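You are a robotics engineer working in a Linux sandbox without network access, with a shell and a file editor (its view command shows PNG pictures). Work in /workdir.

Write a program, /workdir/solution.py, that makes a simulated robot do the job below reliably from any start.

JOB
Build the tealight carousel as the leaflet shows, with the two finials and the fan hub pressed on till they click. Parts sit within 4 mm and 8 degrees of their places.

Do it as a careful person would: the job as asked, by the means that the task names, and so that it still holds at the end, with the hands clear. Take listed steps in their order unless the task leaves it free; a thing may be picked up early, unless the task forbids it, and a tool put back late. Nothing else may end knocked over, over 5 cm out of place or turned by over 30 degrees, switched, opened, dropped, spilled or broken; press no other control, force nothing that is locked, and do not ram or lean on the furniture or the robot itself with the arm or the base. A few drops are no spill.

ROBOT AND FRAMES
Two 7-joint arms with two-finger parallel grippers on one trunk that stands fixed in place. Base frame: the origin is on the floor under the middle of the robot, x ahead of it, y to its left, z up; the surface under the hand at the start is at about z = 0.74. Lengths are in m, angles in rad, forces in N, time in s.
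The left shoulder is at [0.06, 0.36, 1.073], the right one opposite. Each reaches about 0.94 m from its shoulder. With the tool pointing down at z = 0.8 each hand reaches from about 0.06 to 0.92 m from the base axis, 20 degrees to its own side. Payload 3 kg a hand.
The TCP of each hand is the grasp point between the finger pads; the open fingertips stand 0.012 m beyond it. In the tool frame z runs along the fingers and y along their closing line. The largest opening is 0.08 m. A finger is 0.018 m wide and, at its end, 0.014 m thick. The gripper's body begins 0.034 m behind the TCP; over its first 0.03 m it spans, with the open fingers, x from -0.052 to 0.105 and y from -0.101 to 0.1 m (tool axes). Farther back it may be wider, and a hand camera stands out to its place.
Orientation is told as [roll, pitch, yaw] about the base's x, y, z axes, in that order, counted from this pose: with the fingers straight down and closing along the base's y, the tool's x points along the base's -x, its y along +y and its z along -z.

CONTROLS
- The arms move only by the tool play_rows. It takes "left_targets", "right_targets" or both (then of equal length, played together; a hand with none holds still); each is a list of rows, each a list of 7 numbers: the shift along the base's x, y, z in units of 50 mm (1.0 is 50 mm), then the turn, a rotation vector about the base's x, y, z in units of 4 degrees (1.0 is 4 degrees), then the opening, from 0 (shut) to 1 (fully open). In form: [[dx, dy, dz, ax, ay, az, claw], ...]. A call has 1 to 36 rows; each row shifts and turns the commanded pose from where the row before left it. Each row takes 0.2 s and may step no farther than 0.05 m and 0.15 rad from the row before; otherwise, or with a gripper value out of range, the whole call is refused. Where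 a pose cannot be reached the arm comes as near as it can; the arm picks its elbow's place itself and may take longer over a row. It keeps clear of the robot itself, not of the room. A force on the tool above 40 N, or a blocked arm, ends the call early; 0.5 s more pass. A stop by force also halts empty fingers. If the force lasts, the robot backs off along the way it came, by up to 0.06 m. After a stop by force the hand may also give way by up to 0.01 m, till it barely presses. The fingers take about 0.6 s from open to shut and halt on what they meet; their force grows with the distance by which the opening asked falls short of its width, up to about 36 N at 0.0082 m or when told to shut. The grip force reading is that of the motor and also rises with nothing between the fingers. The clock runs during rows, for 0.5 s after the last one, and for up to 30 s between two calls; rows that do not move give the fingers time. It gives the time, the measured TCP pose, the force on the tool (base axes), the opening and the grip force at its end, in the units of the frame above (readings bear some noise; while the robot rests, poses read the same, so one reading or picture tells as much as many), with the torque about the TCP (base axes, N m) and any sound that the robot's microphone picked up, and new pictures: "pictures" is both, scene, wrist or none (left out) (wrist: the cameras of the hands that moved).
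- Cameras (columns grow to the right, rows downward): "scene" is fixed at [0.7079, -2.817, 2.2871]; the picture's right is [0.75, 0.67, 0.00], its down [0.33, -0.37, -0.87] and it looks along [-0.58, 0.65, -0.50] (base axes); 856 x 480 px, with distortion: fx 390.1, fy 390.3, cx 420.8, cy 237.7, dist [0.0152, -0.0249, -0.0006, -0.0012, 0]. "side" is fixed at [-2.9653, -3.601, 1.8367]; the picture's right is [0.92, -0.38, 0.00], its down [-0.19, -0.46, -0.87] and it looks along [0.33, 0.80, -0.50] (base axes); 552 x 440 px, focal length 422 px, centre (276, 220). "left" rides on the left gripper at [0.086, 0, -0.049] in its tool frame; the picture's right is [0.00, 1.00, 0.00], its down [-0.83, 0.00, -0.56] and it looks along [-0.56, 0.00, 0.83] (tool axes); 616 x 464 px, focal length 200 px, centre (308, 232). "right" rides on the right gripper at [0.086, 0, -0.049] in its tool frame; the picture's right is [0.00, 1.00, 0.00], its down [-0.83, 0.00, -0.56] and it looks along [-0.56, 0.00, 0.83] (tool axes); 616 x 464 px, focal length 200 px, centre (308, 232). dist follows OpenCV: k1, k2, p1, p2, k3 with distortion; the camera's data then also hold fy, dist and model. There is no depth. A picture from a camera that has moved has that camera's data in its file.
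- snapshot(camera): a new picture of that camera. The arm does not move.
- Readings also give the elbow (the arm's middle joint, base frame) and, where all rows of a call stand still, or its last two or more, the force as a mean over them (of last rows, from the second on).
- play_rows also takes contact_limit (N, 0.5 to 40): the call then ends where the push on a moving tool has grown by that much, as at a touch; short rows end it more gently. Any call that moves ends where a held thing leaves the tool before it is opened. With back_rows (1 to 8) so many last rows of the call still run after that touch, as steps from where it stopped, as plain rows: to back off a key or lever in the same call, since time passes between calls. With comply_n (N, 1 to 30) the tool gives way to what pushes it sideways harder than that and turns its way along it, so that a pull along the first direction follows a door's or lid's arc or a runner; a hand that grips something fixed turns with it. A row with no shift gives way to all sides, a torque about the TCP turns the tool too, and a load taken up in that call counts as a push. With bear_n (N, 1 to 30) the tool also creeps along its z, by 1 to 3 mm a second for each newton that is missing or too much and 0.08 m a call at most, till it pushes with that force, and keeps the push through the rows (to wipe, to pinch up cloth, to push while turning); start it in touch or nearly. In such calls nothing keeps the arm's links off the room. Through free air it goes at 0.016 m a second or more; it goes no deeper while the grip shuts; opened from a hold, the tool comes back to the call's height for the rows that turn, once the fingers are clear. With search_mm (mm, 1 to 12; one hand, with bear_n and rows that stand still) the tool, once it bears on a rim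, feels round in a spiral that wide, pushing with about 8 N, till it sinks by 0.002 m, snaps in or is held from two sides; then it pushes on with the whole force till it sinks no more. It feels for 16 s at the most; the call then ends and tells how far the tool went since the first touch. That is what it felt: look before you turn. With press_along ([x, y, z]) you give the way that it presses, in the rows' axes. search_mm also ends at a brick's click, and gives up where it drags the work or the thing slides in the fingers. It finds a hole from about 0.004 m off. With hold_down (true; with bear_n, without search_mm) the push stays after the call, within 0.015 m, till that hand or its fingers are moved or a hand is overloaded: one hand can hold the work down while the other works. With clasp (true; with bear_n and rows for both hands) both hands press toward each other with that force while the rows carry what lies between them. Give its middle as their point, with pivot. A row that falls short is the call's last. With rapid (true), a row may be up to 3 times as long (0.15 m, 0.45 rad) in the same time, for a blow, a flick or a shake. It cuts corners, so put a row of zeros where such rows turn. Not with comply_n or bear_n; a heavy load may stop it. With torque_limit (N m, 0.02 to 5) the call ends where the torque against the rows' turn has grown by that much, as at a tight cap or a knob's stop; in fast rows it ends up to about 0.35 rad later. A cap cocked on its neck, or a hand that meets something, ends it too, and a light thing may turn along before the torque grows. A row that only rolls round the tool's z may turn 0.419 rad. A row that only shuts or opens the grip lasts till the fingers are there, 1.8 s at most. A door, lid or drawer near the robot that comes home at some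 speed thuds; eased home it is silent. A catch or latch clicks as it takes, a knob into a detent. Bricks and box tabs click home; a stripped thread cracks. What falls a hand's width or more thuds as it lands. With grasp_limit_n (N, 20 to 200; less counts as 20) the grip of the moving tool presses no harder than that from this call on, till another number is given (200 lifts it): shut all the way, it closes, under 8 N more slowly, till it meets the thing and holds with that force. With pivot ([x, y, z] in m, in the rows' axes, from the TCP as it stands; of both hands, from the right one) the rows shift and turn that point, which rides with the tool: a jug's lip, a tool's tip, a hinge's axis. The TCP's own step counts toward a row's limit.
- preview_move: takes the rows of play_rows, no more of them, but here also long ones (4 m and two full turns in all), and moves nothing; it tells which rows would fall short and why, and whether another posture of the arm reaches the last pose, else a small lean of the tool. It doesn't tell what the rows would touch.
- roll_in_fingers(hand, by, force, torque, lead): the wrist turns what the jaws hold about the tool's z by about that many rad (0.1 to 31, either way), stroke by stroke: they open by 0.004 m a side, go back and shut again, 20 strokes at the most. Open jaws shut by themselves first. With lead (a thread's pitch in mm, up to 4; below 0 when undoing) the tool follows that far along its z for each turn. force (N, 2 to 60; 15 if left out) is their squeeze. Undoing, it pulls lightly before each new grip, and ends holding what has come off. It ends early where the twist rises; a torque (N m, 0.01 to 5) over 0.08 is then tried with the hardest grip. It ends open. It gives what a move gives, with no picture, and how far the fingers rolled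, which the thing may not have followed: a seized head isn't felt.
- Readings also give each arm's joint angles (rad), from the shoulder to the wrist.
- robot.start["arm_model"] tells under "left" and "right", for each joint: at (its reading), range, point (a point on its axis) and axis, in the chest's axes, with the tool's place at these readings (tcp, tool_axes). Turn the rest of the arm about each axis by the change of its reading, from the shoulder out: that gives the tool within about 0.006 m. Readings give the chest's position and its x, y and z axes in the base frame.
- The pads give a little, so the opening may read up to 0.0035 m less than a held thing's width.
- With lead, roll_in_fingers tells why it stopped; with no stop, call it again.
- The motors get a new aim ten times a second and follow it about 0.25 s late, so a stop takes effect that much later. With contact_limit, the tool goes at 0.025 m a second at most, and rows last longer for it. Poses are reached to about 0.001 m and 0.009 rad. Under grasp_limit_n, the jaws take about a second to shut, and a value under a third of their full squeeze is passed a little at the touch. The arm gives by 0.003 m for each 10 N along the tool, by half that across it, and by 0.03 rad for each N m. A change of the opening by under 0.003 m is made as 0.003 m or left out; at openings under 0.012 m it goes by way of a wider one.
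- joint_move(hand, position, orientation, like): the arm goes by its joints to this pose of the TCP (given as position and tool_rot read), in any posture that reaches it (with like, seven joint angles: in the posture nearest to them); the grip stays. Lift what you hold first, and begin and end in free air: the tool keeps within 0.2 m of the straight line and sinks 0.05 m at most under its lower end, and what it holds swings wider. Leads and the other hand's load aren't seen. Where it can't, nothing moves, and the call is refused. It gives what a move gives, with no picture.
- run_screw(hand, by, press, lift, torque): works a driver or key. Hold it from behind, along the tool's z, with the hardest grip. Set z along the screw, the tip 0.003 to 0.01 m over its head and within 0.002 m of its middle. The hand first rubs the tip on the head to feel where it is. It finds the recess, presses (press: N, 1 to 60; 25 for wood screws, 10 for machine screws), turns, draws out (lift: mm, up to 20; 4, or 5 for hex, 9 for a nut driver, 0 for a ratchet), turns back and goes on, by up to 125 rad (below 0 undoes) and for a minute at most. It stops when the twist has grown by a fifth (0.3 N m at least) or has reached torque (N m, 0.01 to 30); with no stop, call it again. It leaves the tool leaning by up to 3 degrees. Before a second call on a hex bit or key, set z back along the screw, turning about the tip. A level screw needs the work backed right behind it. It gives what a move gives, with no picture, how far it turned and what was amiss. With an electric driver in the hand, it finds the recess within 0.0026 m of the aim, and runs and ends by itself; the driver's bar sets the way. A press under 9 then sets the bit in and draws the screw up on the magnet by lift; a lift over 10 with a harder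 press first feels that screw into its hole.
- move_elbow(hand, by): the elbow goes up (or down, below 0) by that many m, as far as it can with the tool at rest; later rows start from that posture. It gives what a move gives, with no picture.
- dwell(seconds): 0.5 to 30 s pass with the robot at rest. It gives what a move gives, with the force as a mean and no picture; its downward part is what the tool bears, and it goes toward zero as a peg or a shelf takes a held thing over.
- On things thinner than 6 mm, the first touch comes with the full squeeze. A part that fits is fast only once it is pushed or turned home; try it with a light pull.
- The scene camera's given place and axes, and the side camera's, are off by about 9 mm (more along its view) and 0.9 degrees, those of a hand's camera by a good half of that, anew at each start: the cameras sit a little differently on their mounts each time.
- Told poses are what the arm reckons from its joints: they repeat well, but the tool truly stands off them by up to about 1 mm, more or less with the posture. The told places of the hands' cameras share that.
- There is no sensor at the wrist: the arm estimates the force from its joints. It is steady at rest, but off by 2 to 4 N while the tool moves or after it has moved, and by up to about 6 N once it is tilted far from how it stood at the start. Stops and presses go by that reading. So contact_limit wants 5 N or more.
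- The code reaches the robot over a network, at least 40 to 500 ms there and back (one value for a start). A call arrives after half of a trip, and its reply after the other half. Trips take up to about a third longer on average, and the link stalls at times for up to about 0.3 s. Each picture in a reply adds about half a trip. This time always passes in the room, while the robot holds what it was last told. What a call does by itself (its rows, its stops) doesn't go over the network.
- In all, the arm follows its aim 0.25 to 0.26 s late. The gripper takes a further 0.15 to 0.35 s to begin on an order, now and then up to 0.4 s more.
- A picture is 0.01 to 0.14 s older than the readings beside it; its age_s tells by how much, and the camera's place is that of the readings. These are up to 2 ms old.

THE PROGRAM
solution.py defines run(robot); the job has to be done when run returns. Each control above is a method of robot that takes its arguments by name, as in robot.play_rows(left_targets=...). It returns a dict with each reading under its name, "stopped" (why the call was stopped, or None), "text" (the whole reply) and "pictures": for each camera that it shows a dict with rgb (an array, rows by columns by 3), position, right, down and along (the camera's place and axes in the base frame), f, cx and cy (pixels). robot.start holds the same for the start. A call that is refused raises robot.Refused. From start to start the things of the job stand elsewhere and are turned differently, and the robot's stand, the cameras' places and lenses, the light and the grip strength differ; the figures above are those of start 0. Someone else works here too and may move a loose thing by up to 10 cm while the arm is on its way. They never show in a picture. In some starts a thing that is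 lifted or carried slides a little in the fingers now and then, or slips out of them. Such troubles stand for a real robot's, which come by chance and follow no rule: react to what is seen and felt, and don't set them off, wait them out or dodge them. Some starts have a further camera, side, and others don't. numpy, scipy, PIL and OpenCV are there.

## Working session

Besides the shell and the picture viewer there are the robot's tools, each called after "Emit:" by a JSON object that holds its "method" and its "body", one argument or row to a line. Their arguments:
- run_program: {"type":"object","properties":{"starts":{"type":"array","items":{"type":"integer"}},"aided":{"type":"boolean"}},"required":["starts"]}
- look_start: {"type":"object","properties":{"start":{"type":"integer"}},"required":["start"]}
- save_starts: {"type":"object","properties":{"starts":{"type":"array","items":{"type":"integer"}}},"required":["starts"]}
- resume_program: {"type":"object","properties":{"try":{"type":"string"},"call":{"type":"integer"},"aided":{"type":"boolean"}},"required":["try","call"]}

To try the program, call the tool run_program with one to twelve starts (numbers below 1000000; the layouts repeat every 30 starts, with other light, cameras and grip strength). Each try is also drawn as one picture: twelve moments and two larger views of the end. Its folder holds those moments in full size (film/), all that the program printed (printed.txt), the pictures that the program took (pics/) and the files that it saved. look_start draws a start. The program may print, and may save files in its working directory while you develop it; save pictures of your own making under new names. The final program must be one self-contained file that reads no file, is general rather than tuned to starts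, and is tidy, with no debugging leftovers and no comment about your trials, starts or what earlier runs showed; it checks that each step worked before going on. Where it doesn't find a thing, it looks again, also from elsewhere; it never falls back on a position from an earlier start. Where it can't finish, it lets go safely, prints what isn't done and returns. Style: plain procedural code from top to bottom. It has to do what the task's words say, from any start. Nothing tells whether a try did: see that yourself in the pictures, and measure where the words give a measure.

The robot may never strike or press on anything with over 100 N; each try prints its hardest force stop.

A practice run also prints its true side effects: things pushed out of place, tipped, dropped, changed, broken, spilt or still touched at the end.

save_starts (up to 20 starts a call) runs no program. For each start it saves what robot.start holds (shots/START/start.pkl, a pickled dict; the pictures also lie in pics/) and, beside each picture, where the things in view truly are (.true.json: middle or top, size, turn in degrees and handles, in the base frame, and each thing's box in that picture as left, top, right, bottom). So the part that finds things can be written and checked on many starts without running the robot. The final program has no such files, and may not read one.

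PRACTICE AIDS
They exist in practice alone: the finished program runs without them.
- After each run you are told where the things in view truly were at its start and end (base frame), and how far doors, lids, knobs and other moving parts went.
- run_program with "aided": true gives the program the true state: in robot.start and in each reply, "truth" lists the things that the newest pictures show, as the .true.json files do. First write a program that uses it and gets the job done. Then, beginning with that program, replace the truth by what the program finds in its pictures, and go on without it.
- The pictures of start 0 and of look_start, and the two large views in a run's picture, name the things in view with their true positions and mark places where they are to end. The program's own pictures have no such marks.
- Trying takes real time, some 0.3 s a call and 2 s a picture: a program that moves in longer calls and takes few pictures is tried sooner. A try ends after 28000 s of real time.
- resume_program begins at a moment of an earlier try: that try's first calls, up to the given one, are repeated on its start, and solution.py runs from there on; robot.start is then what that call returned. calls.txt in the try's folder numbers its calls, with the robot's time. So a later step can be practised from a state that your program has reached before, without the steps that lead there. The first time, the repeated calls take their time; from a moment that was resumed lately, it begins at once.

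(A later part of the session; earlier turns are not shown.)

```bash
cd /workdir && cat src/a_geometry.py src/b_parts.py
```

```text
"""Builds the tealight carousel in the leaflet's order with the two hand cameras.

Poses are 4 x 4 matrices in the base frame, lengths are in metres and angles in
degrees. The shapes of the parts and of the hand are written in millimetres.
"""
from functools import lru_cache

import cv2
import numpy as np
from numpy.linalg import inv, norm
from scipy.optimize import least_squares
from scipy.spatial import ConvexHull
from scipy.spatial.transform import Rotation

MM = 0.001
HANDS = ("left", "right")
UP = np.array([0.0, 0.0, 1.0])


# ---------------------------------------------------------------- geometry

def frame(position=(0, 0, 0), yaw=0.0, pitch=0.0, roll=0.0):
    pose = np.eye(4)
    pose[:3, :3] = Rotation.from_euler("xyz", [roll, pitch, yaw], degrees=True).as_matrix()
    pose[:3, 3] = position
    return pose


def apply(pose, points):
    return np.asarray(points, float) @ pose[:3, :3].T + pose[:3, 3]


def shifted(pose, by):
    result = pose.copy()
    result[:3, 3] += by
    return result


def raised(pose, by):
    return shifted(pose, by * UP)


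def nudged(pose, step):
    """The pose shifted by step[:3] and turned about its own origin by the rotation vector step[3:]."""
    result = pose.copy()
    result[:3, :3] = Rotation.from_rotvec(step[3:], degrees=True).as_matrix() @ pose[:3, :3]
    result[:3, 3] += step[:3]
    return result


def step_between(start, end):
    turn = Rotation.from_matrix(end[:3, :3] @ start[:3, :3].T).as_rotvec(degrees=True)
    return np.r_[end[:3, 3] - start[:3, 3], turn]


def heading(vector):
    return np.degrees(np.arctan2(vector[..., 1], vector[..., 0]))


def toward(angle):
    return np.array([np.cos(np.radians(angle)), np.sin(np.radians(angle)), 0.0])


def wrapped(angle, period=360.0):
    return (angle + period / 2) % period - period / 2


def tilt(pose):
    return np.degrees(np.arccos(np.clip(pose[..., 2, 2], -1, 1)))


def apart(a, b):
    """Horizontal distance between two poses."""
    return norm(a[:2, 3] - b[:2, 3])


def ring(radius, z):
    angle = np.linspace(0, 2 * np.pi, int(24 + radius), endpoint=False)
    return MM * np.c_[radius * np.cos(angle), radius * np.sin(angle), np.full(len(angle), z)]


def turned(*profile):
    """Corners of a convex turned piece, given as (radius, height) pairs."""
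    return np.vstack([ring(radius, z) for radius, z in profile])


def block(xs, ys, zs):
    return MM * np.array([[x, y, z] for x in xs for y in ys for z in zs], float)


def border(half_x, half_y, z):
    """Points round a rectangle."""
    steps = np.linspace(-0.9, 0.9, 7)
    return np.vstack([block(half_x * steps, (-half_y, half_y), [z]), block((-half_x, half_x), half_y * steps, [z])])


# ---------------------------------------------------------------- the parts

# Colours after white balance: log red/green, log blue/green, tolerance, least and most brightness.
COLOURS = {
    "brown": (0.43, -0.43, 0.15, 0, 9), "pine": (0.16, -0.33, 0.12, 0, 9), "beech": (0.25, -0.44, 0.15, 0, 9),
    "red": (1.05, -0.08, 0.45, 0, 9), "green": (-0.62, -0.55, 0.29, 0, 9), "blue": (-0.35, 0.55, 0.37, 0, 9),
    "brass": (0.28, -0.90, 0.42, 0, 9), "wax": (0.055, -0.135, 0.07, 0.35, 9), "metal": (0.0, 0.0, 0.12, 0, 9),
    "paper": (0.035, -0.075, 0.08, 0.55, 9), "grey": (0.0, -0.02, 0.08, 0.15, 0.85),
}
PILLAR_SPOTS = [frame([x * MM, 0, 0]) for x in (-80, 80)]
TEALIGHT_SPOTS = [frame(MM * (75 * toward(angle) - 7 * UP)) for angle in (50, 130, 230, 310)]
TREE_SPOTS = [frame(MM * (31 * toward(angle) + 14.5 * UP)) for angle in (30, 150, 270)]
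VANE_SPOTS = [frame(MM * (21 * toward(angle) + 25.5 * UP), angle) for angle in range(0, 360, 60)]
BLADE = np.vstack([block([x], (-y, y), (-1.1, 1.1)) for x, y in ((25, 5), (47, 16), (85, 21), (93, 15), (96, 0.1))])
BLADE_SPOT = frame([0, 0, 6 * MM], roll=25)
SHEET = frame(pitch=-60)

# Each thing: its convex pieces with their colours, the outlines of its holes, and after how many degrees round its
# upright axis it looks the same (0: always). Flat things also give points just inside and outside their face.
PARTS = {
    "base": dict(
        pieces=[("brown", turned((100, -20), (100, -1.5), (98.5, 0)))], period=180,
        holes=[ring(3.0, -1)] + [apply(spot, ring(5.0, -1)) for spot in PILLAR_SPOTS],
        inside=np.vstack([ring(90, 0)[::4], ring(45, 0)[::8]]), outside=ring(112, -10)[::5]),
    "tray": dict(
        pieces=[("grey", block((-150, 150), (-130, 130), (-18, 0)))], period=180, holes=[],
        inside=border(142, 122, 0), outside=border(162, 142, -9)),
    "rack": dict(
        pieces=[("grey", block((-150, 150), (-130, 130), (-18, 0))), (None, block((-140, 140), (1, 17), (0, 16)))],
        period=360, holes=[], inside=border(142, 122, 0), outside=border(162, 142, -9)),
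    "leaflet": dict(
        pieces=[("paper", apply(SHEET, block((5, 305), (-211, 211), (-2, 0)))),
                (None, np.vstack([block((8, 205), (-211, 211), [0]), block([160], (-211, 211), [255])]))],
        period=360, holes=[],
        inside=apply(SHEET, np.vstack([block([12], range(-200, 201, 25), [0]),
                                       block(range(30, 300, 30), (-204, 204), [0])])),
        outside=np.vstack([block([-8], range(-200, 201, 25), [0]),
                           apply(SHEET, block(range(20, 150, 20), (-222, 222), [0]))])),
    "tealight": dict(
        pieces=[("metal", turned((18.9, 0), (18.9, 15)))], period=0, holes=[], face=ring(18.7, 15),
        inside=np.vstack([ring(16, 15)[::3], ring(8, 15)[::8]]), outside=ring(23, 15)[::4]),
    "turntable": dict(
        pieces=[("pine", turned((46.5, 3), (47.6, 4), (47.6, 13.5), (46.5, 14.5))),
                ("brass", turned((2.7, 14.5), (2.7, 131), (1.9, 132))),
                (None, turned((2.7, -14), (2.7, 3)))],
        holes=[apply(spot, ring(3.5, -1)) for spot in TREE_SPOTS], period=120),
    "tree": dict(
        pieces=[("green", turned((11.6, 8.7), (11.6, 16.3), (9, 23))),
                ("green", turned((9.5, 23), (9.5, 27), (5.8, 34))),
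                ("green", turned((6.6, 34), (0.3, 47.5))),
                ("beech", turned((7.3, 0), (7.3, 8.7))), (None, turned((3.4, -8), (3.4, 0)))],
        holes=[], period=0),
    "pillar": dict(
        pieces=[("beech", turned((7.4, 19), (8.6, 35), (8.6, 62), (7.8, 74))),
                ("beech", turned((8.7, 0), (8.7, 9.3), (7, 13))),
                ("beech", turned((7, 13), (8.9, 16.5), (7.4, 20))),
                ("beech", turned((7.8, 74), (8.9, 79.5), (7, 83))),
                ("beech", turned((7, 83), (8.8, 87), (8.8, 95))),
                ("beech", turned((3.9, 95), (3.9, 114), (3.1, 115))),
                (None, turned((4.8, -14), (4.8, 0)))],
        holes=[], period=0),
    "beam": dict(
        pieces=[("brown", np.vstack([block((-93, 93), (-11.9, 11.9), (1.4, 10.6)),
                                     block((-91.6, 91.6), (-10.5, 10.5), (0, 12))]))],
        holes=[ring(3.5, 10.3)] + [apply(spot, ring(4.4, 10.3)) for spot in PILLAR_SPOTS], period=180),
    "finial": dict(
        pieces=[("blue", turned((7.5, 0), (7.5, 9.6))),
                ("blue", turned((6.4, 9.6), (6.4, 14.3), (4.3, 18.4), (0.3, 21.9)))],
        holes=[], period=0),
    "hub": dict(
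        pieces=[("red", turned((28.3, 10), (29.1, 10.8), (29.1, 24.7), (28.3, 25.5))),
                ("red", turned((11, 0), (11.8, 0.8), (11.8, 10)))],
        holes=[apply(spot, block((-4.7, 4.7), (-3.1, 3.1), [-0.6])) for spot in VANE_SPOTS], period=60),
    "vane": dict(
        pieces=[("pine", apply(BLADE_SPOT, BLADE)),
                ("pine", block((-6.1, 35), (-5, 5), (0, 11.7))),
                (None, block((-4.5, 4.5), (-2.8, 2.8), (-10.3, 0)))],
        holes=[], period=360,
        inside=np.vstack([block(range(-3, 50, 8), [0], [6]), apply(BLADE_SPOT, block((52, 70, 88), (-13, 0, 13), [0]))]),
        outside=np.vstack([block((-2, 10, 22), (-15, 15), [6]), block((-15, 104), (-6, 0, 6), [6])])),
}
```

```bash
cd /workdir && cat src/c_vision.py
```

```text
# ---------------------------------------------------------------- seeing

CAMERA_PLACE = np.array([0.086, 0.0, -0.049])
FINGERS_DOWN = np.diag([-1.0, 1.0, -1.0, 1.0])


def tool_of(reply, hand):
    roll, pitch, yaw = np.degrees(reply[hand + "_tool_rot"])
    return frame(reply[hand + "_position"], yaw, pitch, roll) @ FINGERS_DOWN


def make_view(reply, picture, hand, mount, white):
    axes = Rotation.from_matrix(np.c_[picture["right"], picture["down"], picture["along"]]).as_matrix()
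    view = dict(hand=hand, tool=tool_of(reply, hand), opening=reply[hand + "_width"], axes=axes, f=picture["f"],
                centre=np.array([picture["cx"], picture["cy"]]) - 0.5, rgb=picture["rgb"].astype(np.float32),
                white=np.float32(white), maps={})
    return aim_view(view, mount)


def project(view, points):
    local = (points - view["camera"][:3, 3]) @ view["camera"][:3, :3]
    return view["centre"] + view["f"] * local[..., :2] / np.maximum(local[..., 2:], 0.005)


def sample(image, pixels):
    """The image's values at pixel positions of any shape; 0 outside it."""
    flat = np.clip(pixels, -9, 9999).reshape(-1, 2).astype(np.float32)
    grid = np.pad(flat, ((0, 512 - len(flat) % 512), (0, 0))).reshape(-1, 512, 2)
    values = cv2.remap(image, grid, None, cv2.INTER_LINEAR)
    return values.reshape(-1, *image.shape[2:])[:len(flat)].reshape(pixels.shape[:-1] + image.shape[2:])


def hand_pieces(opening):
    """Fingers and palm as convex pieces in the tool frame."""
    finger = MM * np.array([[x, y, z] for x in (-10.5, 10.5)
                            for y, z in ((-0.5, 13), (15, 13), (27, -18), (27, -36), (-0.5, -36))])
    finger[:, 1] += opening / 2
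    return [finger, finger * [1, -1, 1], block((-23, 23), (-102, 102), (-33, -70))]


def place_camera(view, mount):
    view["camera"] = np.eye(4)
    view["camera"][:3, :3] = view["axes"] @ Rotation.from_rotvec(mount[3:], degrees=True).as_matrix()
    view["camera"][:3, 3] = apply(view["tool"], CAMERA_PLACE + mount[:3])


def masked(view, pieces):
    """The view with these pieces, given by their corners in the room, left out of account."""
    free = view["free"].copy()
    for corners in pieces:
        hull = cv2.convexHull(np.clip(project(view, corners), -9999, 9999).round().astype(np.int32))
        cv2.fillConvexPoly(free, hull, 0)
        cv2.polylines(free, [hull], True, 0, 2)
    return dict(view, free=free)


def aim_view(view, mount):
    """Corrects the view's camera by its mounting error and masks the hand out of the picture."""
    place_camera(view, mount)
    view["free"] = np.pad(np.ones(np.array(view["rgb"].shape[:2]) - 8, np.float32), 4)
    view["free"] = masked(view, [apply(view["tool"], piece) for piece in hand_pieces(view["opening"])])["free"]
    return view


def likeness(view, colour):
    """Per pixel, from 0 to 1, how well the picture matches a colour."""
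    if colour not in view["maps"]:
        soft = cv2.GaussianBlur(view["rgb"], (0, 0), 1.0) / view["white"] + 0.04
        light = soft.mean(axis=2)
        if colour == "dark":
            match = 1 / (1 + (light / cv2.GaussianBlur(light, (0, 0), 7) / 0.7) ** 4)
        else:
            red, blue, tolerance, least, most = COLOURS[colour]
            distance = np.hypot(np.log(soft[..., 0] / soft[..., 1]) - red, np.log(soft[..., 2] / soft[..., 1]) - blue)
            match = np.clip(0.5 + 5 * np.minimum(light - least, most - light), 0, 1) / (1 + (distance / tolerance) ** 4)
        view["maps"][colour] = match.astype(np.float32)
    return view["maps"][colour]


def trace(view, pose, corners):
    """Points along a convex piece's outline in the picture: in the part's frame, as pixels, and their normals."""
    pixels = project(view, apply(pose, corners))
    order = cv2.convexHull(pixels.astype(np.float32), returnPoints=False)[:, 0]
    order = np.r_[order, order[0]]
    sides = np.diff(pixels[order], axis=0)
    lengths = norm(sides, axis=1) + 1e-9
    ends = np.cumsum(lengths)
    along = np.linspace(0, ends[-1], int(np.clip(ends[-1] / 2.5, 10, 160)), endpoint=False) + 1e-6
    side = np.minimum(np.searchsorted(ends, along), len(ends) - 1)
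    share = (1 - (ends[side] - along) / lengths[side])[:, None]
    points = corners[order[side]] * (1 - share) + corners[order[side + 1]] * share
    normals = sides[side][:, ::-1] * [1, -1] / lengths[side, None]
    return points, project(view, apply(pose, points)), normals


def covered(pixels, outline):
    """Which pixels lie within a traced outline."""
    _, rim, normals = outline
    return ((pixels[:, None] - rim) * normals).sum(axis=2).max(axis=1) < 0


def outlines(view, part, pose):
    """The visible outlines of a part as (colour, points, pixels, normals)."""
    traces = [trace(view, pose, corners) for _, corners in part["pieces"]]
    result = []
    for (colour, _), own in zip(part["pieces"], traces):
        keep = np.ones(len(own[0]), bool)
        for other in traces:
            if other is not own:
                keep &= ~covered(own[1] + 0.3 * own[2], other)
        if colour in COLOURS:
            result.append((colour, *(array[keep] for array in own)))
    flats = [("dark", hole, 0.45) for hole in part["holes"]]
    if "face" in part:
        flats.append(("wax", part["face"], 0.15))
    for colour, corners, least in flats:
        sight = view["camera"][:3, 3] - apply(pose, corners.mean(axis=0))
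        if sight @ pose[:3, 2] > least * norm(sight):
            result.append((colour, *trace(view, pose, corners)))
    return result


def find_edges(view, part, pose, span):
    """Looks up to span pixels across the part's outline for its true edge.

    Gives one row for each outline point in view: the point (3), its edge's pixel (2), the normal (2) and a weight.
    """
    rows = [np.zeros((0, 8))]
    offsets = np.arange(-span - 2.5, span + 2.6, 0.5)
    for colour, points, pixels, normals in outlines(view, part, pose):
        seen = sample(view["free"], pixels) > 0.99
        if not seen.any():
            continue
        points, pixels, normals = points[seen], pixels[seen], normals[seen]
        across = pixels[:, None] + normals[:, None] * offsets[:, None]
        along = normals[:, None, ::-1] * [0.8, -0.8]
        rgb = sum(sample(view["rgb"], across + side * along) for side in (-1, 0, 1)) / (3 * view["white"])
        match = sample(likeness(view, colour), across) * sample(view["free"], across)
        change = norm(rgb[:, 6:-2] - rgb[:, 2:-6], axis=2)
        strength = change * match[:, :-8] * (1.0 if colour == "metal" else 1.15 - match[:, 8:])
        peaks = (change[:, 1:-1] >= change[:, :-2]) & (change[:, 1:-1] >= change[:, 2:])
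        strength = strength[:, 1:-1] * peaks * sample(view["free"], across[:, 9:-1])
        best = np.argmax(strength / (1 + (offsets[5:-5] / span) ** 2), axis=1)
        index = np.arange(len(best))
        before, at, after = (change[index, best + k] for k in range(3))
        offset = offsets[best + 5] + 0.25 * np.clip((after - before) / (2 * at - before - after + 1e-9), -1, 1)
        contrast = strength[index, best] / (0.2 + 0.8 * np.minimum(rgb[index, best + 5].mean(axis=1), 1))
        weight = np.clip((contrast - 0.02) / 0.06, 0, 1)
        rows.append(np.c_[points, pixels + normals * offset[:, None], normals, weight])
    return np.vstack(rows)


def misfit(view, pose, edges):
    """How many pixels each outline point lies off its edge."""
    return ((project(view, apply(pose, edges[:, :3])) - edges[:, 3:5]) * edges[:, 5:7]).sum(axis=1)


def support(views, pose, edges):
    """The share of the outline in view that lies on an edge of the right colour."""
    good = np.concatenate([rows[:, 7] * (np.abs(misfit(view, pose, rows)) < 1.0) for view, rows in zip(views, edges)])
    return good.sum() / max(len(good), 20)


def robust(errors, scale):
    return np.sign(errors) * scale * np.sqrt(np.log1p((errors / scale) ** 2))


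def fit(views, part, pose, play, spans=(6, 3, 2), pivot=None):
    """Moves a part onto its edges in the views. Gives its pose and its support.

    play tells how far it may be off along (mm) and about (degrees) the axes of pivot, by default those of the room.
    """
    play = np.array(play, float) * [MM, MM, MM, 1, 1, 1]
    free = np.eye(6)[:, play > 0] * play[:, None]
    values = np.zeros(free.shape[1])
    pivot = frame(pose[:3, 3]) if pivot is None else pivot
    offset = inv(pivot) @ pose

    def moved(trial):
        return pivot @ nudged(np.eye(4), free @ trial) @ offset

    def errors(trial):
        now = moved(trial)
        return np.concatenate([rows[:, 7] * robust(misfit(view, now, rows), span / 4)
                               for view, rows in zip(views, edges)] + [trial])

    for span in spans:
        edges = [find_edges(view, part, moved(values), span) for view in views]
        values = least_squares(errors, values, max_nfev=8).x
    return moved(values), support(views, moved(values), edges)


def colour_score(views, colour, points, facing=None):
    """The mean match with a colour over points (... x n x 3) in all views that show them, or their face."""
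    total = weight = 0
    for view in views:
        pixels = project(view, points)
        free = sample(view["free"], pixels)
        sight = view["camera"][:3, 3] - points[..., 0, :]
        distance = norm(sight, axis=-1)
        trust = np.minimum(0.3 / distance, 1) ** 2
        if facing is not None:
            trust = trust * np.clip(((sight * facing).sum(axis=-1) / distance - 0.15) / 0.2, 0, 1)
        total = total + trust * (free * sample(likeness(view, colour), pixels)).sum(axis=-1)
        weight = weight + trust * free.sum(axis=-1)
    return total / (weight + 0.15 * points.shape[-2])


def spin_onto_holes(views, part, pose):
    """The pose turned about its own axis till its holes lie on dark spots."""
    middles = np.array([hole.mean(axis=0) for hole in part["holes"]])
    yaws = np.arange(-part["period"] / 2 - 2, part["period"] / 2 + 2.1)
    scores = colour_score(views, "dark", np.array([apply(pose @ frame(yaw=yaw), middles) for yaw in yaws]))
    return pose @ frame(yaw=yaws[2 + np.argmax(np.convolve(scores, np.ones(5), "valid") - 0.002 * np.abs(yaws[2:-2]))])


def lean_onto_spindle(views, pose):
    """The turntable's pose leaned, within the play of its pin, till its spindle lies on brass."""
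    upright = frame(pose[:3, 3], heading(pose[:3, 0]))
    leans = lattice([0, 0, 0], [4, 4, 0], 0.25)
    points = np.vstack([ring(2.2, z)[::7] for z in range(60, 131, 14)]) @ upright[:3, :3].T
    turns = Rotation.from_rotvec(leans, degrees=True).as_matrix()
    scores = colour_score(views, "brass", pose[:3, 3] + points @ turns.swapaxes(1, 2))
    best = leans[scores >= scores.max() - 0.02].mean(axis=0)
    return nudged(upright, np.r_[0, 0, 0, best]) if scores.max() > 0.3 else pose


def measure(views, part, pose, play, pivot=None):
    """Fits a part to the views from a pose that is nearly right. Gives its pose and its support."""
    if part["holes"] and part["period"] < 180:
        pose = fit(views, dict(part, holes=[]), pose, play, (8, 4), pivot)[0]
        pose = spin_onto_holes(views, part, pose)
    return fit(views, part, pose, play, (8, 5, 4, 3, 2), pivot)


def solve_mount(views, base):
    """Finds how the camera truly sits on the hand from several views of the base.

    Gives the mounting error, the base's pose and the support of the worst view.
    """
    scale = np.array([10 * MM] * 3 + [1.0] * 3 + [20 * MM, 20 * MM, 5 * MM, 10.0])
    values = np.zeros(10)

    def arrange(trial):
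        trial = trial * scale
        for view in views:
            place_camera(view, trial[:6])
        return nudged(base, np.r_[trial[6:9], 0, 0, trial[9]])

    for span in (28, 10, 4, 3, 2, 2):
        pose = arrange(values)
        for view in views:
            aim_view(view, values[:6] * scale[:6])
        if span == 3:
            spun = spin_onto_holes(views, PARTS["base"], pose)
            base[:3, :3], pose = spun[:3, :3], spun
        part = PARTS["base"] if span <= 3 else dict(PARTS["base"], holes=[])
        edges = [find_edges(view, part, pose, span) for view in views]

        def errors(trial):
            moved = arrange(trial)
            return np.concatenate([rows[:, 7] * robust(misfit(view, moved, rows), span / 4)
                                   for view, rows in zip(views, edges)] + [trial])

        values = least_squares(errors, values, max_nfev=15).x
    pose = arrange(values)
    return values[:6] * scale[:6], pose, min(support([view], pose, [rows]) for view, rows in zip(views, edges))


def probes(part):
    """The colour by which a part is found, and points within it that must show that colour."""
    colour = "wax" if "face" in part else part["pieces"][0][0]
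    if "inside" in part:
        return colour, part["inside"]
    own = [corners for each, corners in part["pieces"] if each == colour]
    pick = np.random.default_rng(0)
    return colour, np.vstack([corners.mean(axis=0) + share * pick.permutation(corners - corners.mean(axis=0))[:count]
                              for corners in own for share, count in ((0.9, 24 // len(own)), (0.5, 12 // len(own)))])


def pose_scores(views, part, places, turns):
    """How well the part shows with the middle of its probes at these places and turned by these matrices."""
    colour, inside = probes(part)
    facing = turns[..., 2] if "face" in part else None
    scores = [colour_score(views, colour, places[..., None, :] + (points - inside.mean(axis=0)) @ turns.swapaxes(-1, -2),
                           facing) for points in (inside, part.get("outside")) if points is not None]
    return scores[0] - sum(scores[1:])


def climb(views, part, place, turn, play):
    """Betters a rough pose by trying poses round it."""
    dice = np.random.default_rng(0)
    for size in (1.0, 0.6, 0.35, 0.2):
        steps = np.vstack([np.zeros(6), dice.uniform(-size, size, (150, 6)) * play])
        places = place + MM * steps[:, :3]
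        turns = Rotation.from_rotvec(steps[:, 3:], degrees=True).as_matrix() @ turn
        scores = pose_scores(views, part, places, turns)
        best = np.argmax(np.where(scores >= scores.max() - 0.01, -norm(
            places - places[scores >= scores.max() - 0.01].mean(axis=0), axis=1), -np.inf))
        place, turn = places[best], turns[best]
    pose = np.eye(4)
    pose[:3, :3], pose[:3, 3] = turn, place - turn @ probes(part)[1].mean(axis=0)
    return pose, scores[best]


def attitudes(part, tumbled):
    """The ways in which a part may lie, as rotation matrices."""
    yaws = np.arange(0, 360, 20)
    if not tumbled:
        angles = [(0, 0, yaw) for yaw in np.arange(0, part["period"] if part["period"] >= 180 else 1, 10)]
    elif part["period"] >= 180:
        angles = [(roll, 0, yaw) for roll in range(0, part["period"], 45) for yaw in yaws]
    else:
        angles = [(0, 0, 0), (180, 0, 0)] + [(0, pitch, yaw) for pitch in range(23, 160, 22) for yaw in yaws]
    return Rotation.from_euler("xyz", angles, degrees=True).as_matrix()


def lattice(centre, reach, step):
    axes = [middle + np.arange(-span, span + 1e-6, step) for middle, span in zip(centre, reach)]
    return np.stack(np.meshgrid(*axes, indexing="ij"), axis=-1).reshape(-1, 3)


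def corners_of(thing):
    return [apply(thing["pose"], corners) for _, corners in PARTS[thing["kind"]]["pieces"]]


def middle_of(thing):
    return apply(thing["pose"], probes(PARTS[thing["kind"]])[1].mean(axis=0))


def find_flat(views, kind, places, yaws):
    """The pose of the base, a tray or the leaflet among these places and yaws, and how well it shows there."""
    part = PARTS[kind]
    turns = Rotation.from_euler("z", np.array(yaws, float)[:, None], degrees=True).as_matrix()
    middles = places[:, None] + turns @ part["inside"].mean(axis=0)
    scores = pose_scores(views, part, middles, turns)
    place, turn = np.unravel_index(np.argmax(scores), scores.shape)
    return climb(views, part, middles[place, turn], turns[turn], [10, 10, 0, 0, 0, 4])


def resting(lowest):
    """Whether a part whose lowest point is this high lies on the table, or on a tray or the base."""
    return (np.abs(lowest - STATE["table"]) < 0.0035) | (np.abs(lowest - STATE["table"] - 0.019) < 0.004)


def find_parts(views, kind, places, count, tumbled):
    """Up to count things of a kind whose middles lie at any of these places."""
    part = PARTS[kind]
    colour, inside = probes(part)
    corners = np.vstack([each for _, each in part["pieces"]])
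    turns = attitudes(part, tumbled)
    sway = 15 if tumbled else 3 if kind == "vane" else 0
    play = [4, 4, 4, sway, sway, 12 if tumbled or part["period"] >= 180 else 0]
    shown = colour_score(views, colour, places[:, None])
    if tumbled and "face" in part:
        shown = np.max([colour_score([view], colour, places[:, None] + ring(4, 0)[::7]) for view in views], axis=0)
    places = places[np.argsort(-shown)[:np.clip(np.sum(shown > 0.2), 1, 12000 if len(turns) < 5 else 3000)]]
    scores = np.vstack([pose_scores(views, part, some[:, None], turns)
                        for some in np.array_split(places, len(places) * len(turns) // 20000 + 1)])
    if "face" in part:
        scores *= resting(places[:, 2:] + ((corners - inside.mean(axis=0)) @ turns[:, 2].T).min(axis=0))
    found = []
    for _ in range(count + (15 if tumbled else 6)):
        place, turn = np.unravel_index(np.argmax(scores), scores.shape)
        if scores[place, turn] < 0.3 or len(found) == count:
            break
        scores[norm(places - places[place], axis=1) < 0.01] = 0
        pose, score = climb(views, part, places[place], turns[turn], play)
        if score < 0.35:
            continue
        pose, good = measure(views, part, pose, play)
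        note("  cand", kind, tumbled, (apply(pose, inside.mean(axis=0)) - known("base")[0]["pose"][:3, 3]) / MM, round(tilt(pose)), "score %.2f good %.2f low %.1f" % (score, good, (apply(pose, corners)[:, 2].min() - STATE["table"]) / MM), plausible(kind, pose, tumbled))  #DEV
        if good > 0.5 and plausible(kind, pose, tumbled):
            found.append(dict(kind=kind, pose=pose, host=None))
            views = [masked(view, corners_of(found[-1])) for view in views]
            scores[norm(places - middle_of(found[-1]), axis=1) < 0.025] = 0
    return found
```

```bash
cd /workdir && cat src/d_motion.py src/e_room.py src/e_things.py
```

```text
# ---------------------------------------------------------------- moving

SHOULDERS = {"left": np.array([0.06, 0.36, 1.073]), "right": np.array([0.06, -0.36, 1.073])}
WRIST_MIDDLE = {"left": -45.0, "right": 45.0}
ROW_UNITS = np.array([0.05] * 3 + [4.0] * 3)
ARMS = {hand: dict(mount=np.zeros(6), white=np.full(3, 150.0), opening=0.08, held=None) for hand in HANDS}
STATE = dict(robot=None, reply=None, hand=None, aim=None, table=0.74, things=[])


def tool_now(hand):
    return tool_of(STATE["reply"], hand)


def aim_of(hand):
    """The commanded pose; that of a hand that has been idle is where it stands."""
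    return STATE["aim"] if STATE["hand"] == hand else tool_now(hand)


def coordinates(hand, tool):
    """x, y, z, yaw, pitch and roll of a tool pose, the yaw counted as the wrist's last joint would turn."""
    roll, pitch, yaw = Rotation.from_matrix((tool @ FINGERS_DOWN)[:3, :3]).as_euler("xyz", degrees=True)
    middle = heading(tool[:3, 3] - SHOULDERS[hand]) + WRIST_MIDDLE[hand]
    return np.r_[tool[:3, 3], middle + wrapped(yaw - middle), pitch, roll]


def between(hand, start, end, stride):
    """Tool poses from start to end, at most stride apart."""
    start, end = coordinates(hand, start), coordinates(hand, end)
    count = np.ceil(max(norm((end - start)[:3]) / stride, np.abs(end - start)[3:].sum() / 8, 1))
    return [frame(each[:3], *each[3:]) @ FINGERS_DOWN for each in np.linspace(start, end, int(count) + 1)[1:]]


def rows_along(hand, poses):
    claw = float(np.clip(ARMS[hand]["opening"] / 0.08, 0, 1))
    return [(step_between(start, end) / ROW_UNITS).tolist() + [claw]
            for start, end in zip([aim_of(hand)] + poses, poses)]


def play(hand, poses, pictures="none", **options):
    """Moves the tool through the poses, one a row. Gives the last reply."""
    for first in range(0, len(poses), 36):
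        part = poses[first:first + 36]
        reply = STATE["robot"].play_rows(**{hand + "_targets": rows_along(hand, part)}, **options,
                                         pictures=pictures if first + 36 >= len(poses) else "none")
        aim, tool = part[-1], tool_of(reply, hand)
        if reply["stopped"]:
            line = np.vstack([np.linspace(start[:3, 3], end[:3, 3], 20)
                              for start, end in zip([aim_of(hand)] + part, part)])
            nearest = np.argmin(norm(line - tool[:3, 3], axis=1))
            aim = shifted(part[nearest // 20], line[nearest] - part[nearest // 20][:3, 3])
        error = step_between(aim, tool)
        aim = nudged(aim, error * (1 if norm(error[:3]) > 1.3 * MM or norm(error[3:]) > 0.7 else 0.3))
        STATE.update(reply=reply, hand=hand, aim=aim)
        if reply["stopped"]:
            break
    return reply


def move(hand, *goals, stride=0.04, still=0, **options):
    """Moves the tool in straight lines through the goals."""
    poses = [aim_of(hand)]
    for goal in goals:
        poses += between(hand, poses[-1], goal, stride)
    return play(hand, poses[1:] + poses[-1:] * still, **options)


def grip(hand, opening):
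    """Sets the fingers' opening and gives the one they reach."""
    ARMS[hand]["opening"] = opening
    return play(hand, [aim_of(hand)] * 2)[hand + "_width"]


def view_here(hand):
    """Lets the hand come to rest and takes a view."""
    reply = play(hand, [aim_of(hand)] * 2, pictures="wrist")
    return make_view(reply, reply["pictures"][hand], hand, ARMS[hand]["mount"], ARMS[hand]["white"])


# ---------------------------------------------------------------- keeping clear

FAR = 0.03
FOLDED, STRETCHED = 0.19, 0.71
PARKED = {hand: frame([0.33, side * 0.55, 1.05]) @ FINGERS_DOWN for hand, side in zip(HANDS, (1, -1))}
PALM = [block((-23, 23), (-102, 102), (-33, -50)), block((-33, 33), (-102, 102), (-50, -100)),
        block((-53, 0), (-17, 17), (-39, -76)), block((68, 106), (-15, 15), (-33, -70)),
        np.vstack([block((70, 90), (-7, 7), [-60]), block((20, 45), (-7, 7), [-115])]),
        turned((46, -100), (60, -170), (60, -280))]
FINGER = [block((-9.5, 9.5), (0, 14), (12.7, -5)),
          np.vstack([block((-10, 10), (2, 15), [-5]), block((-11, 11), (6, 27), (-18, -36))])]


def solid(pieces):
    """Convex pieces as their face planes and as points along their edges, for measuring gaps."""
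    hulls = [ConvexHull(corners) for corners in pieces]
    points = np.vstack(pieces + [
        np.linspace(hull.points[hull.simplices], hull.points[np.roll(hull.simplices, 1, axis=1)], 40).reshape(-1, 3)
        for hull in hulls])
    points = points[np.unique(np.round(points / 0.004), axis=0, return_index=True)[1]]
    return dict(points=points, low=points.min(axis=0) - FAR, high=points.max(axis=0) + FAR,
                radius=norm(points, axis=1).max(), planes=[np.unique(hull.equations.round(6), axis=0) for hull in hulls])


@lru_cache(maxsize=None)
def solid_of(kind):
    return solid(PALM if kind == "palm" else [corners for _, corners in PARTS[kind]["pieces"]])


@lru_cache(maxsize=None)
def fingers(opening):
    return solid([(corners + [0, opening / 2, 0]) * [1, side, 1] for corners in FINGER for side in (1, -1)])


def distance_to(shape, points):
    points = points[((points > shape["low"]) & (points < shape["high"])).all(axis=1)]
    if not len(points):
        return FAR
    return min((points @ planes[:, :3].T + planes[:, 3]).max(axis=1).min() for planes in shape["planes"])


def gap(shape, pose, things):
    """The least distance, up to FAR, from a solid at a pose to the table and the things."""
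    least = min(FAR, apply(pose, shape["points"])[:, 2].min() - STATE["table"])
    for thing in things:
        other = solid_of(thing["kind"])
        relative = inv(thing["pose"]) @ pose
        if norm(relative[:3, 3]) < shape["radius"] + other["radius"] + FAR:
            least = min(least, distance_to(other, apply(relative, shape["points"])),
                        distance_to(shape, apply(inv(relative), other["points"])))
    return least


def others(*things):
    return [each for each in STATE["things"] if not any(each is thing for thing in things)]


def hand_gap(hand, tool):
    """The least distance from the hand and what it holds to anything else."""
    held = ARMS[hand]["held"]
    shapes = [(solid_of("palm"), tool), (fingers(held["width"] if held else round(ARMS[hand]["opening"], 3)), tool)]
    if held:
        shapes.append((solid_of(held["kind"]), tool @ held["hold"]))
    return min(gap(shape, pose, others(held)) for shape, pose in shapes)


def stretch(hand, tool):
    """The distance from the shoulder to the wrist."""
    axis = tool[..., :3, 2]
    arm = tool[..., :3, 3] - 0.207 * axis - SHOULDERS[hand]
    return np.hypot((arm * axis).sum(axis=-1), norm(np.cross(arm, axis), axis=-1) - 0.088)


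def twist(hand, tool):
    """How far the wrist's last joint is from the middle of its range."""
    return abs(wrapped(heading(-tool[..., 0]) - heading(tool[..., :3, 3] - SHOULDERS[hand]) - WRIST_MIDDLE[hand]))


def within_reach(hand, tool):
    """The pose shifted level, if need be, till the arm is neither stretched nor folded to its end."""
    outward = toward(heading(tool[:3, 3] - 0.207 * tool[:3, 2] - SHOULDERS[hand]))
    for _ in range(6):
        length = stretch(hand, tool)
        tool = shifted(tool, outward * (np.clip(length, FOLDED, STRETCHED) - length))
    return tool


def way(hand, start, goal, height):
    """Tool poses that lead up to a height, across and down to the goal."""
    up, over = (raised(pose, max(height - pose[2, 3], 0)) for pose in (start, goal))
    poses = between(hand, start, up, 0.02) + [up] + between(hand, up, over, 0.035) + [over]
    return [within_reach(hand, pose) for pose in poses + between(hand, over, goal, 0.02)[:-1]] + [goal]


def feasible(hand, poses):
    """Asks the robot whether the arm can follow these poses."""
    some = [poses[k] for k in np.unique(np.linspace(0, len(poses) - 1, 30).round().astype(int))]
    try:
        reply = STATE["robot"].preview_move(**{hand + "_targets": rows_along(hand, some)})
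    except STATE["robot"].Refused:
        return False
    return not any("fall short" in key for key in reply)


def lowest_way(hand, goal):
    """The lowest way to the goal that keeps clear of everything."""
    start = aim_of(hand)
    for height in np.arange(max(start[2, 3], goal[2, 3]), 1.17, 0.015):
        across = between(hand, *(raised(pose, height - pose[2, 3]) for pose in (start, goal)), 0.02)
        if all(hand_gap(hand, within_reach(hand, pose)) > 0.014 for pose in across):
            return way(hand, start, goal, height)
    return way(hand, start, goal, 1.17)


def raise_elbow(hand):
    """Brings the elbow back over the arm if it has swung aside."""
    aside = toward(heading(tool_now(hand)[:3, 3] - SHOULDERS[hand]) + 90)
    if abs((STATE["reply"][hand + "_elbow"] - SHOULDERS[hand]) @ aside) > 0.1:
        STATE["reply"] = STATE["robot"].move_elbow(hand=hand, by=0.2)
        STATE.update(hand=hand, aim=tool_now(hand))


def park(hand):
    if apart(tool_now(hand), PARKED[hand]) > 0.05:
        play(hand, lowest_way(hand, PARKED[hand]))
        raise_elbow(hand)


def make_room(hand):
    park(HANDS[1 - HANDS.index(hand)])


def travel(hand, goal):
    """Takes the hand to the goal, with the other one out of its way. Tells if it got there."""
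    make_room(hand)
    reply = play(hand, lowest_way(hand, goal))
    return not reply["stopped"] and norm(step_between(tool_now(hand), goal)[:3]) < 0.005


def look_from(hand, tool):
    """A view from this tool pose, or from as near above it as is safe; no view where the arm can't get there."""
    make_room(hand)
    for lift in np.arange(0, 0.2, 0.01):
        goal = within_reach(hand, raised(tool, lift))
        if hand_gap(hand, goal) > 0.018:
            if twist(hand, goal) < 160 and feasible(hand, lowest_way(hand, goal)) and travel(hand, goal):
                return [view_here(hand)]
            break
    return []


def camera_at(place, yaw, lean=0.0, roll=0.0):
    """The tool pose that has the hand's camera at this place."""
    return frame(place, yaw, -lean, roll) @ FINGERS_DOWN @ frame(-CAMERA_PLACE)


# ---------------------------------------------------------------- keeping track

# The leaflet's steps after the base: each part, what it goes on, and where.
STEPS = {
    "tealight": ("base", TEALIGHT_SPOTS), "turntable": ("base", [frame()]), "tree": ("turntable", TREE_SPOTS),
    "pillar": ("base", PILLAR_SPOTS), "beam": ("base", [frame(95 * MM * UP)]),
    "finial": ("beam", [raised(spot, 12 * MM) for spot in PILLAR_SPOTS]), "hub": ("turntable", [frame(124 * MM * UP)]),
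    "vane": ("hub", VANE_SPOTS),
}


def known(kind):
    return [thing for thing in STATE["things"] if thing["kind"] == kind]


def alike(kind, pose):
    """All poses in which a part looks as it does in this one."""
    if not PARTS[kind]["period"] and tilt(pose) > 7:
        return [frame(pose[:3, 3], heading(pose[:3, 2]), tilt(pose)) @ frame(yaw=yaw) for yaw in np.arange(0, 360, 7.5)]
    return [pose @ frame(yaw=yaw) for yaw in range(0, 360, PARTS[kind]["period"] or 15)]


def free_places(kind):
    """Where a part of this kind is still wanted."""
    host_kind, spots = STEPS[kind]
    return [dict(cost=0, pose=pose, host=host) for host in known(host_kind) for spot in spots
            if (host["host"] or host_kind == "base")
            and not any(thing["host"] and apart(thing["pose"], host["pose"] @ spot) < 0.01 for thing in known(kind))
            for pose in alike(kind, host["pose"] @ spot)]


def place_of(kind, pose, above):
    """The free place in which a part with this pose sits, or up to so much above it; None if there is none."""
    for place in free_places(kind):
        step = step_between(place["pose"], pose)
        spin = step[5] if PARTS[kind]["period"] >= 180 else 0
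        if norm(step[:2]) < 0.005 and -0.003 < step[2] < above and tilt(pose) < 8 and abs(spin) < 8:
            return place
    return None


def plausible(kind, pose, tumbled):
    """Whether a part in this pose rests on something and passes through nothing but its own holes."""
    if place_of(kind, pose, 0.025):
        return True
    if kind == "tealight" and not resting(apply(pose, solid_of(kind)["points"])[:, 2].min()):
        return False
    room = gap(solid_of(kind), pose, others(*known("leaflet")))
    if tumbled:
        return -0.004 < room < 0.005
    parts = [thing for thing in STATE["things"] if thing["kind"] in KIT]
    return gap(solid_of(kind), pose, parts) > -0.004 and (room < 0.012 or not known("rack"))


def carry_along(thing, pose):
    """Notes a thing's new pose, and so that of all that sits on it."""
    for other in STATE["things"]:
        if other["host"] is thing:
            carry_along(other, pose @ inv(thing["pose"]) @ other["pose"])
    thing["pose"] = pose


def unhidden(views, thing, *spared):
    """The views with all that may stand in front of the thing masked out, but for the spared things."""
    level, result = middle_of(thing)[2] + 0.002, []
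    for view in views:
        held = ARMS[view["hand"]]["held"]
        if held:
            held["pose"] = view["tool"] @ held["hold"]
        result.append(masked(view, [corners for other in others(thing, *spared) if other["kind"] != "leaflet"
                                    for corners in corners_of(other) if corners[:, 2].max() > level]))
    return result


def as_seen(thing):
    """The thing's part without the holes that are filled."""
    part = PARTS[thing["kind"]]
    filled = [other["pose"][:2, 3] for other in STATE["things"] if other["host"] is thing
              or thing["kind"] == "beam" and other["host"]]
    holes = [hole for hole in part["holes"]
             if all(norm(apply(thing["pose"], hole.mean(axis=0))[:2] - each) > 0.009 for each in filled)]
    return dict(part, holes=holes, period=part["period"] if len(holes) == len(part["holes"]) else 30)


def may_be_at(views, part, pose, least):
    """Whether the views show a part at this pose, or too little of the place to tell."""
    edges = [find_edges(view, part, pose, 2) for view in views]
    note("   shown", sum(len(rows) for rows in edges), round(support(views, pose, edges), 2))  #DEV
    return sum(len(rows) for rows in edges) < 25 or support(views, pose, edges) > least


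def remeasure(thing, views):
    """The thing's pose as the views show it near where it was."""
    kind, pose, part = thing["kind"], thing["pose"], as_seen(thing)
    sway = 6 if tilt(pose) > 7 or kind in ("vane", "pillar", "turntable", "hub") else 0
    spin = 6 if part["holes"] or part["period"] >= 180 or tilt(pose) > 7 else 0
    start = pose if sway else frame(pose[:3, 3], heading(pose[:3, 0]))
    if kind == "turntable" and tilt(pose) < 7:
        start = lean_onto_spindle(views, pose)
    pose, good = measure(views, part, start, [4, 4, 1, sway, sway, spin])
    note("locate", thing["kind"], len(views), round(good, 2), (step_between(thing["pose"], pose) / [MM, MM, MM, 1, 1, 1]).round(1), pose[:3, 3], "tilt %.1f" % tilt(pose))  #DEV
    record("locate", thing, views, pose, good)  #DEV
    return pose


def locate(thing, views):
    """Measures a thing anew from close by. Tells if it is there, in the last view too."""
    part, views = as_seen(thing), unhidden(views, thing)
    pose = remeasure(thing, views)
    there = may_be_at(views, part, pose, 0.33) and may_be_at(views[-1:], part, pose, 0.2)
    if there:
        carry_along(thing, pose)
    return there


def in_place(thing, views):
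    """Whether the views agree with where a thing is thought to be."""
    part, views = as_seen(thing), unhidden(views, thing)
    if may_be_at(views, part, thing["pose"], 0.5):
        return True
    pose = remeasure(thing, views)
    moved = norm(middle_of(dict(thing, pose=pose)) - middle_of(thing))
    sway = 0.012 if thing["kind"] == "vane" else 0.006
    return moved < sway and tilt(inv(pose) @ thing["pose"]) < 12 and may_be_at(views, part, pose, 0.25)
```

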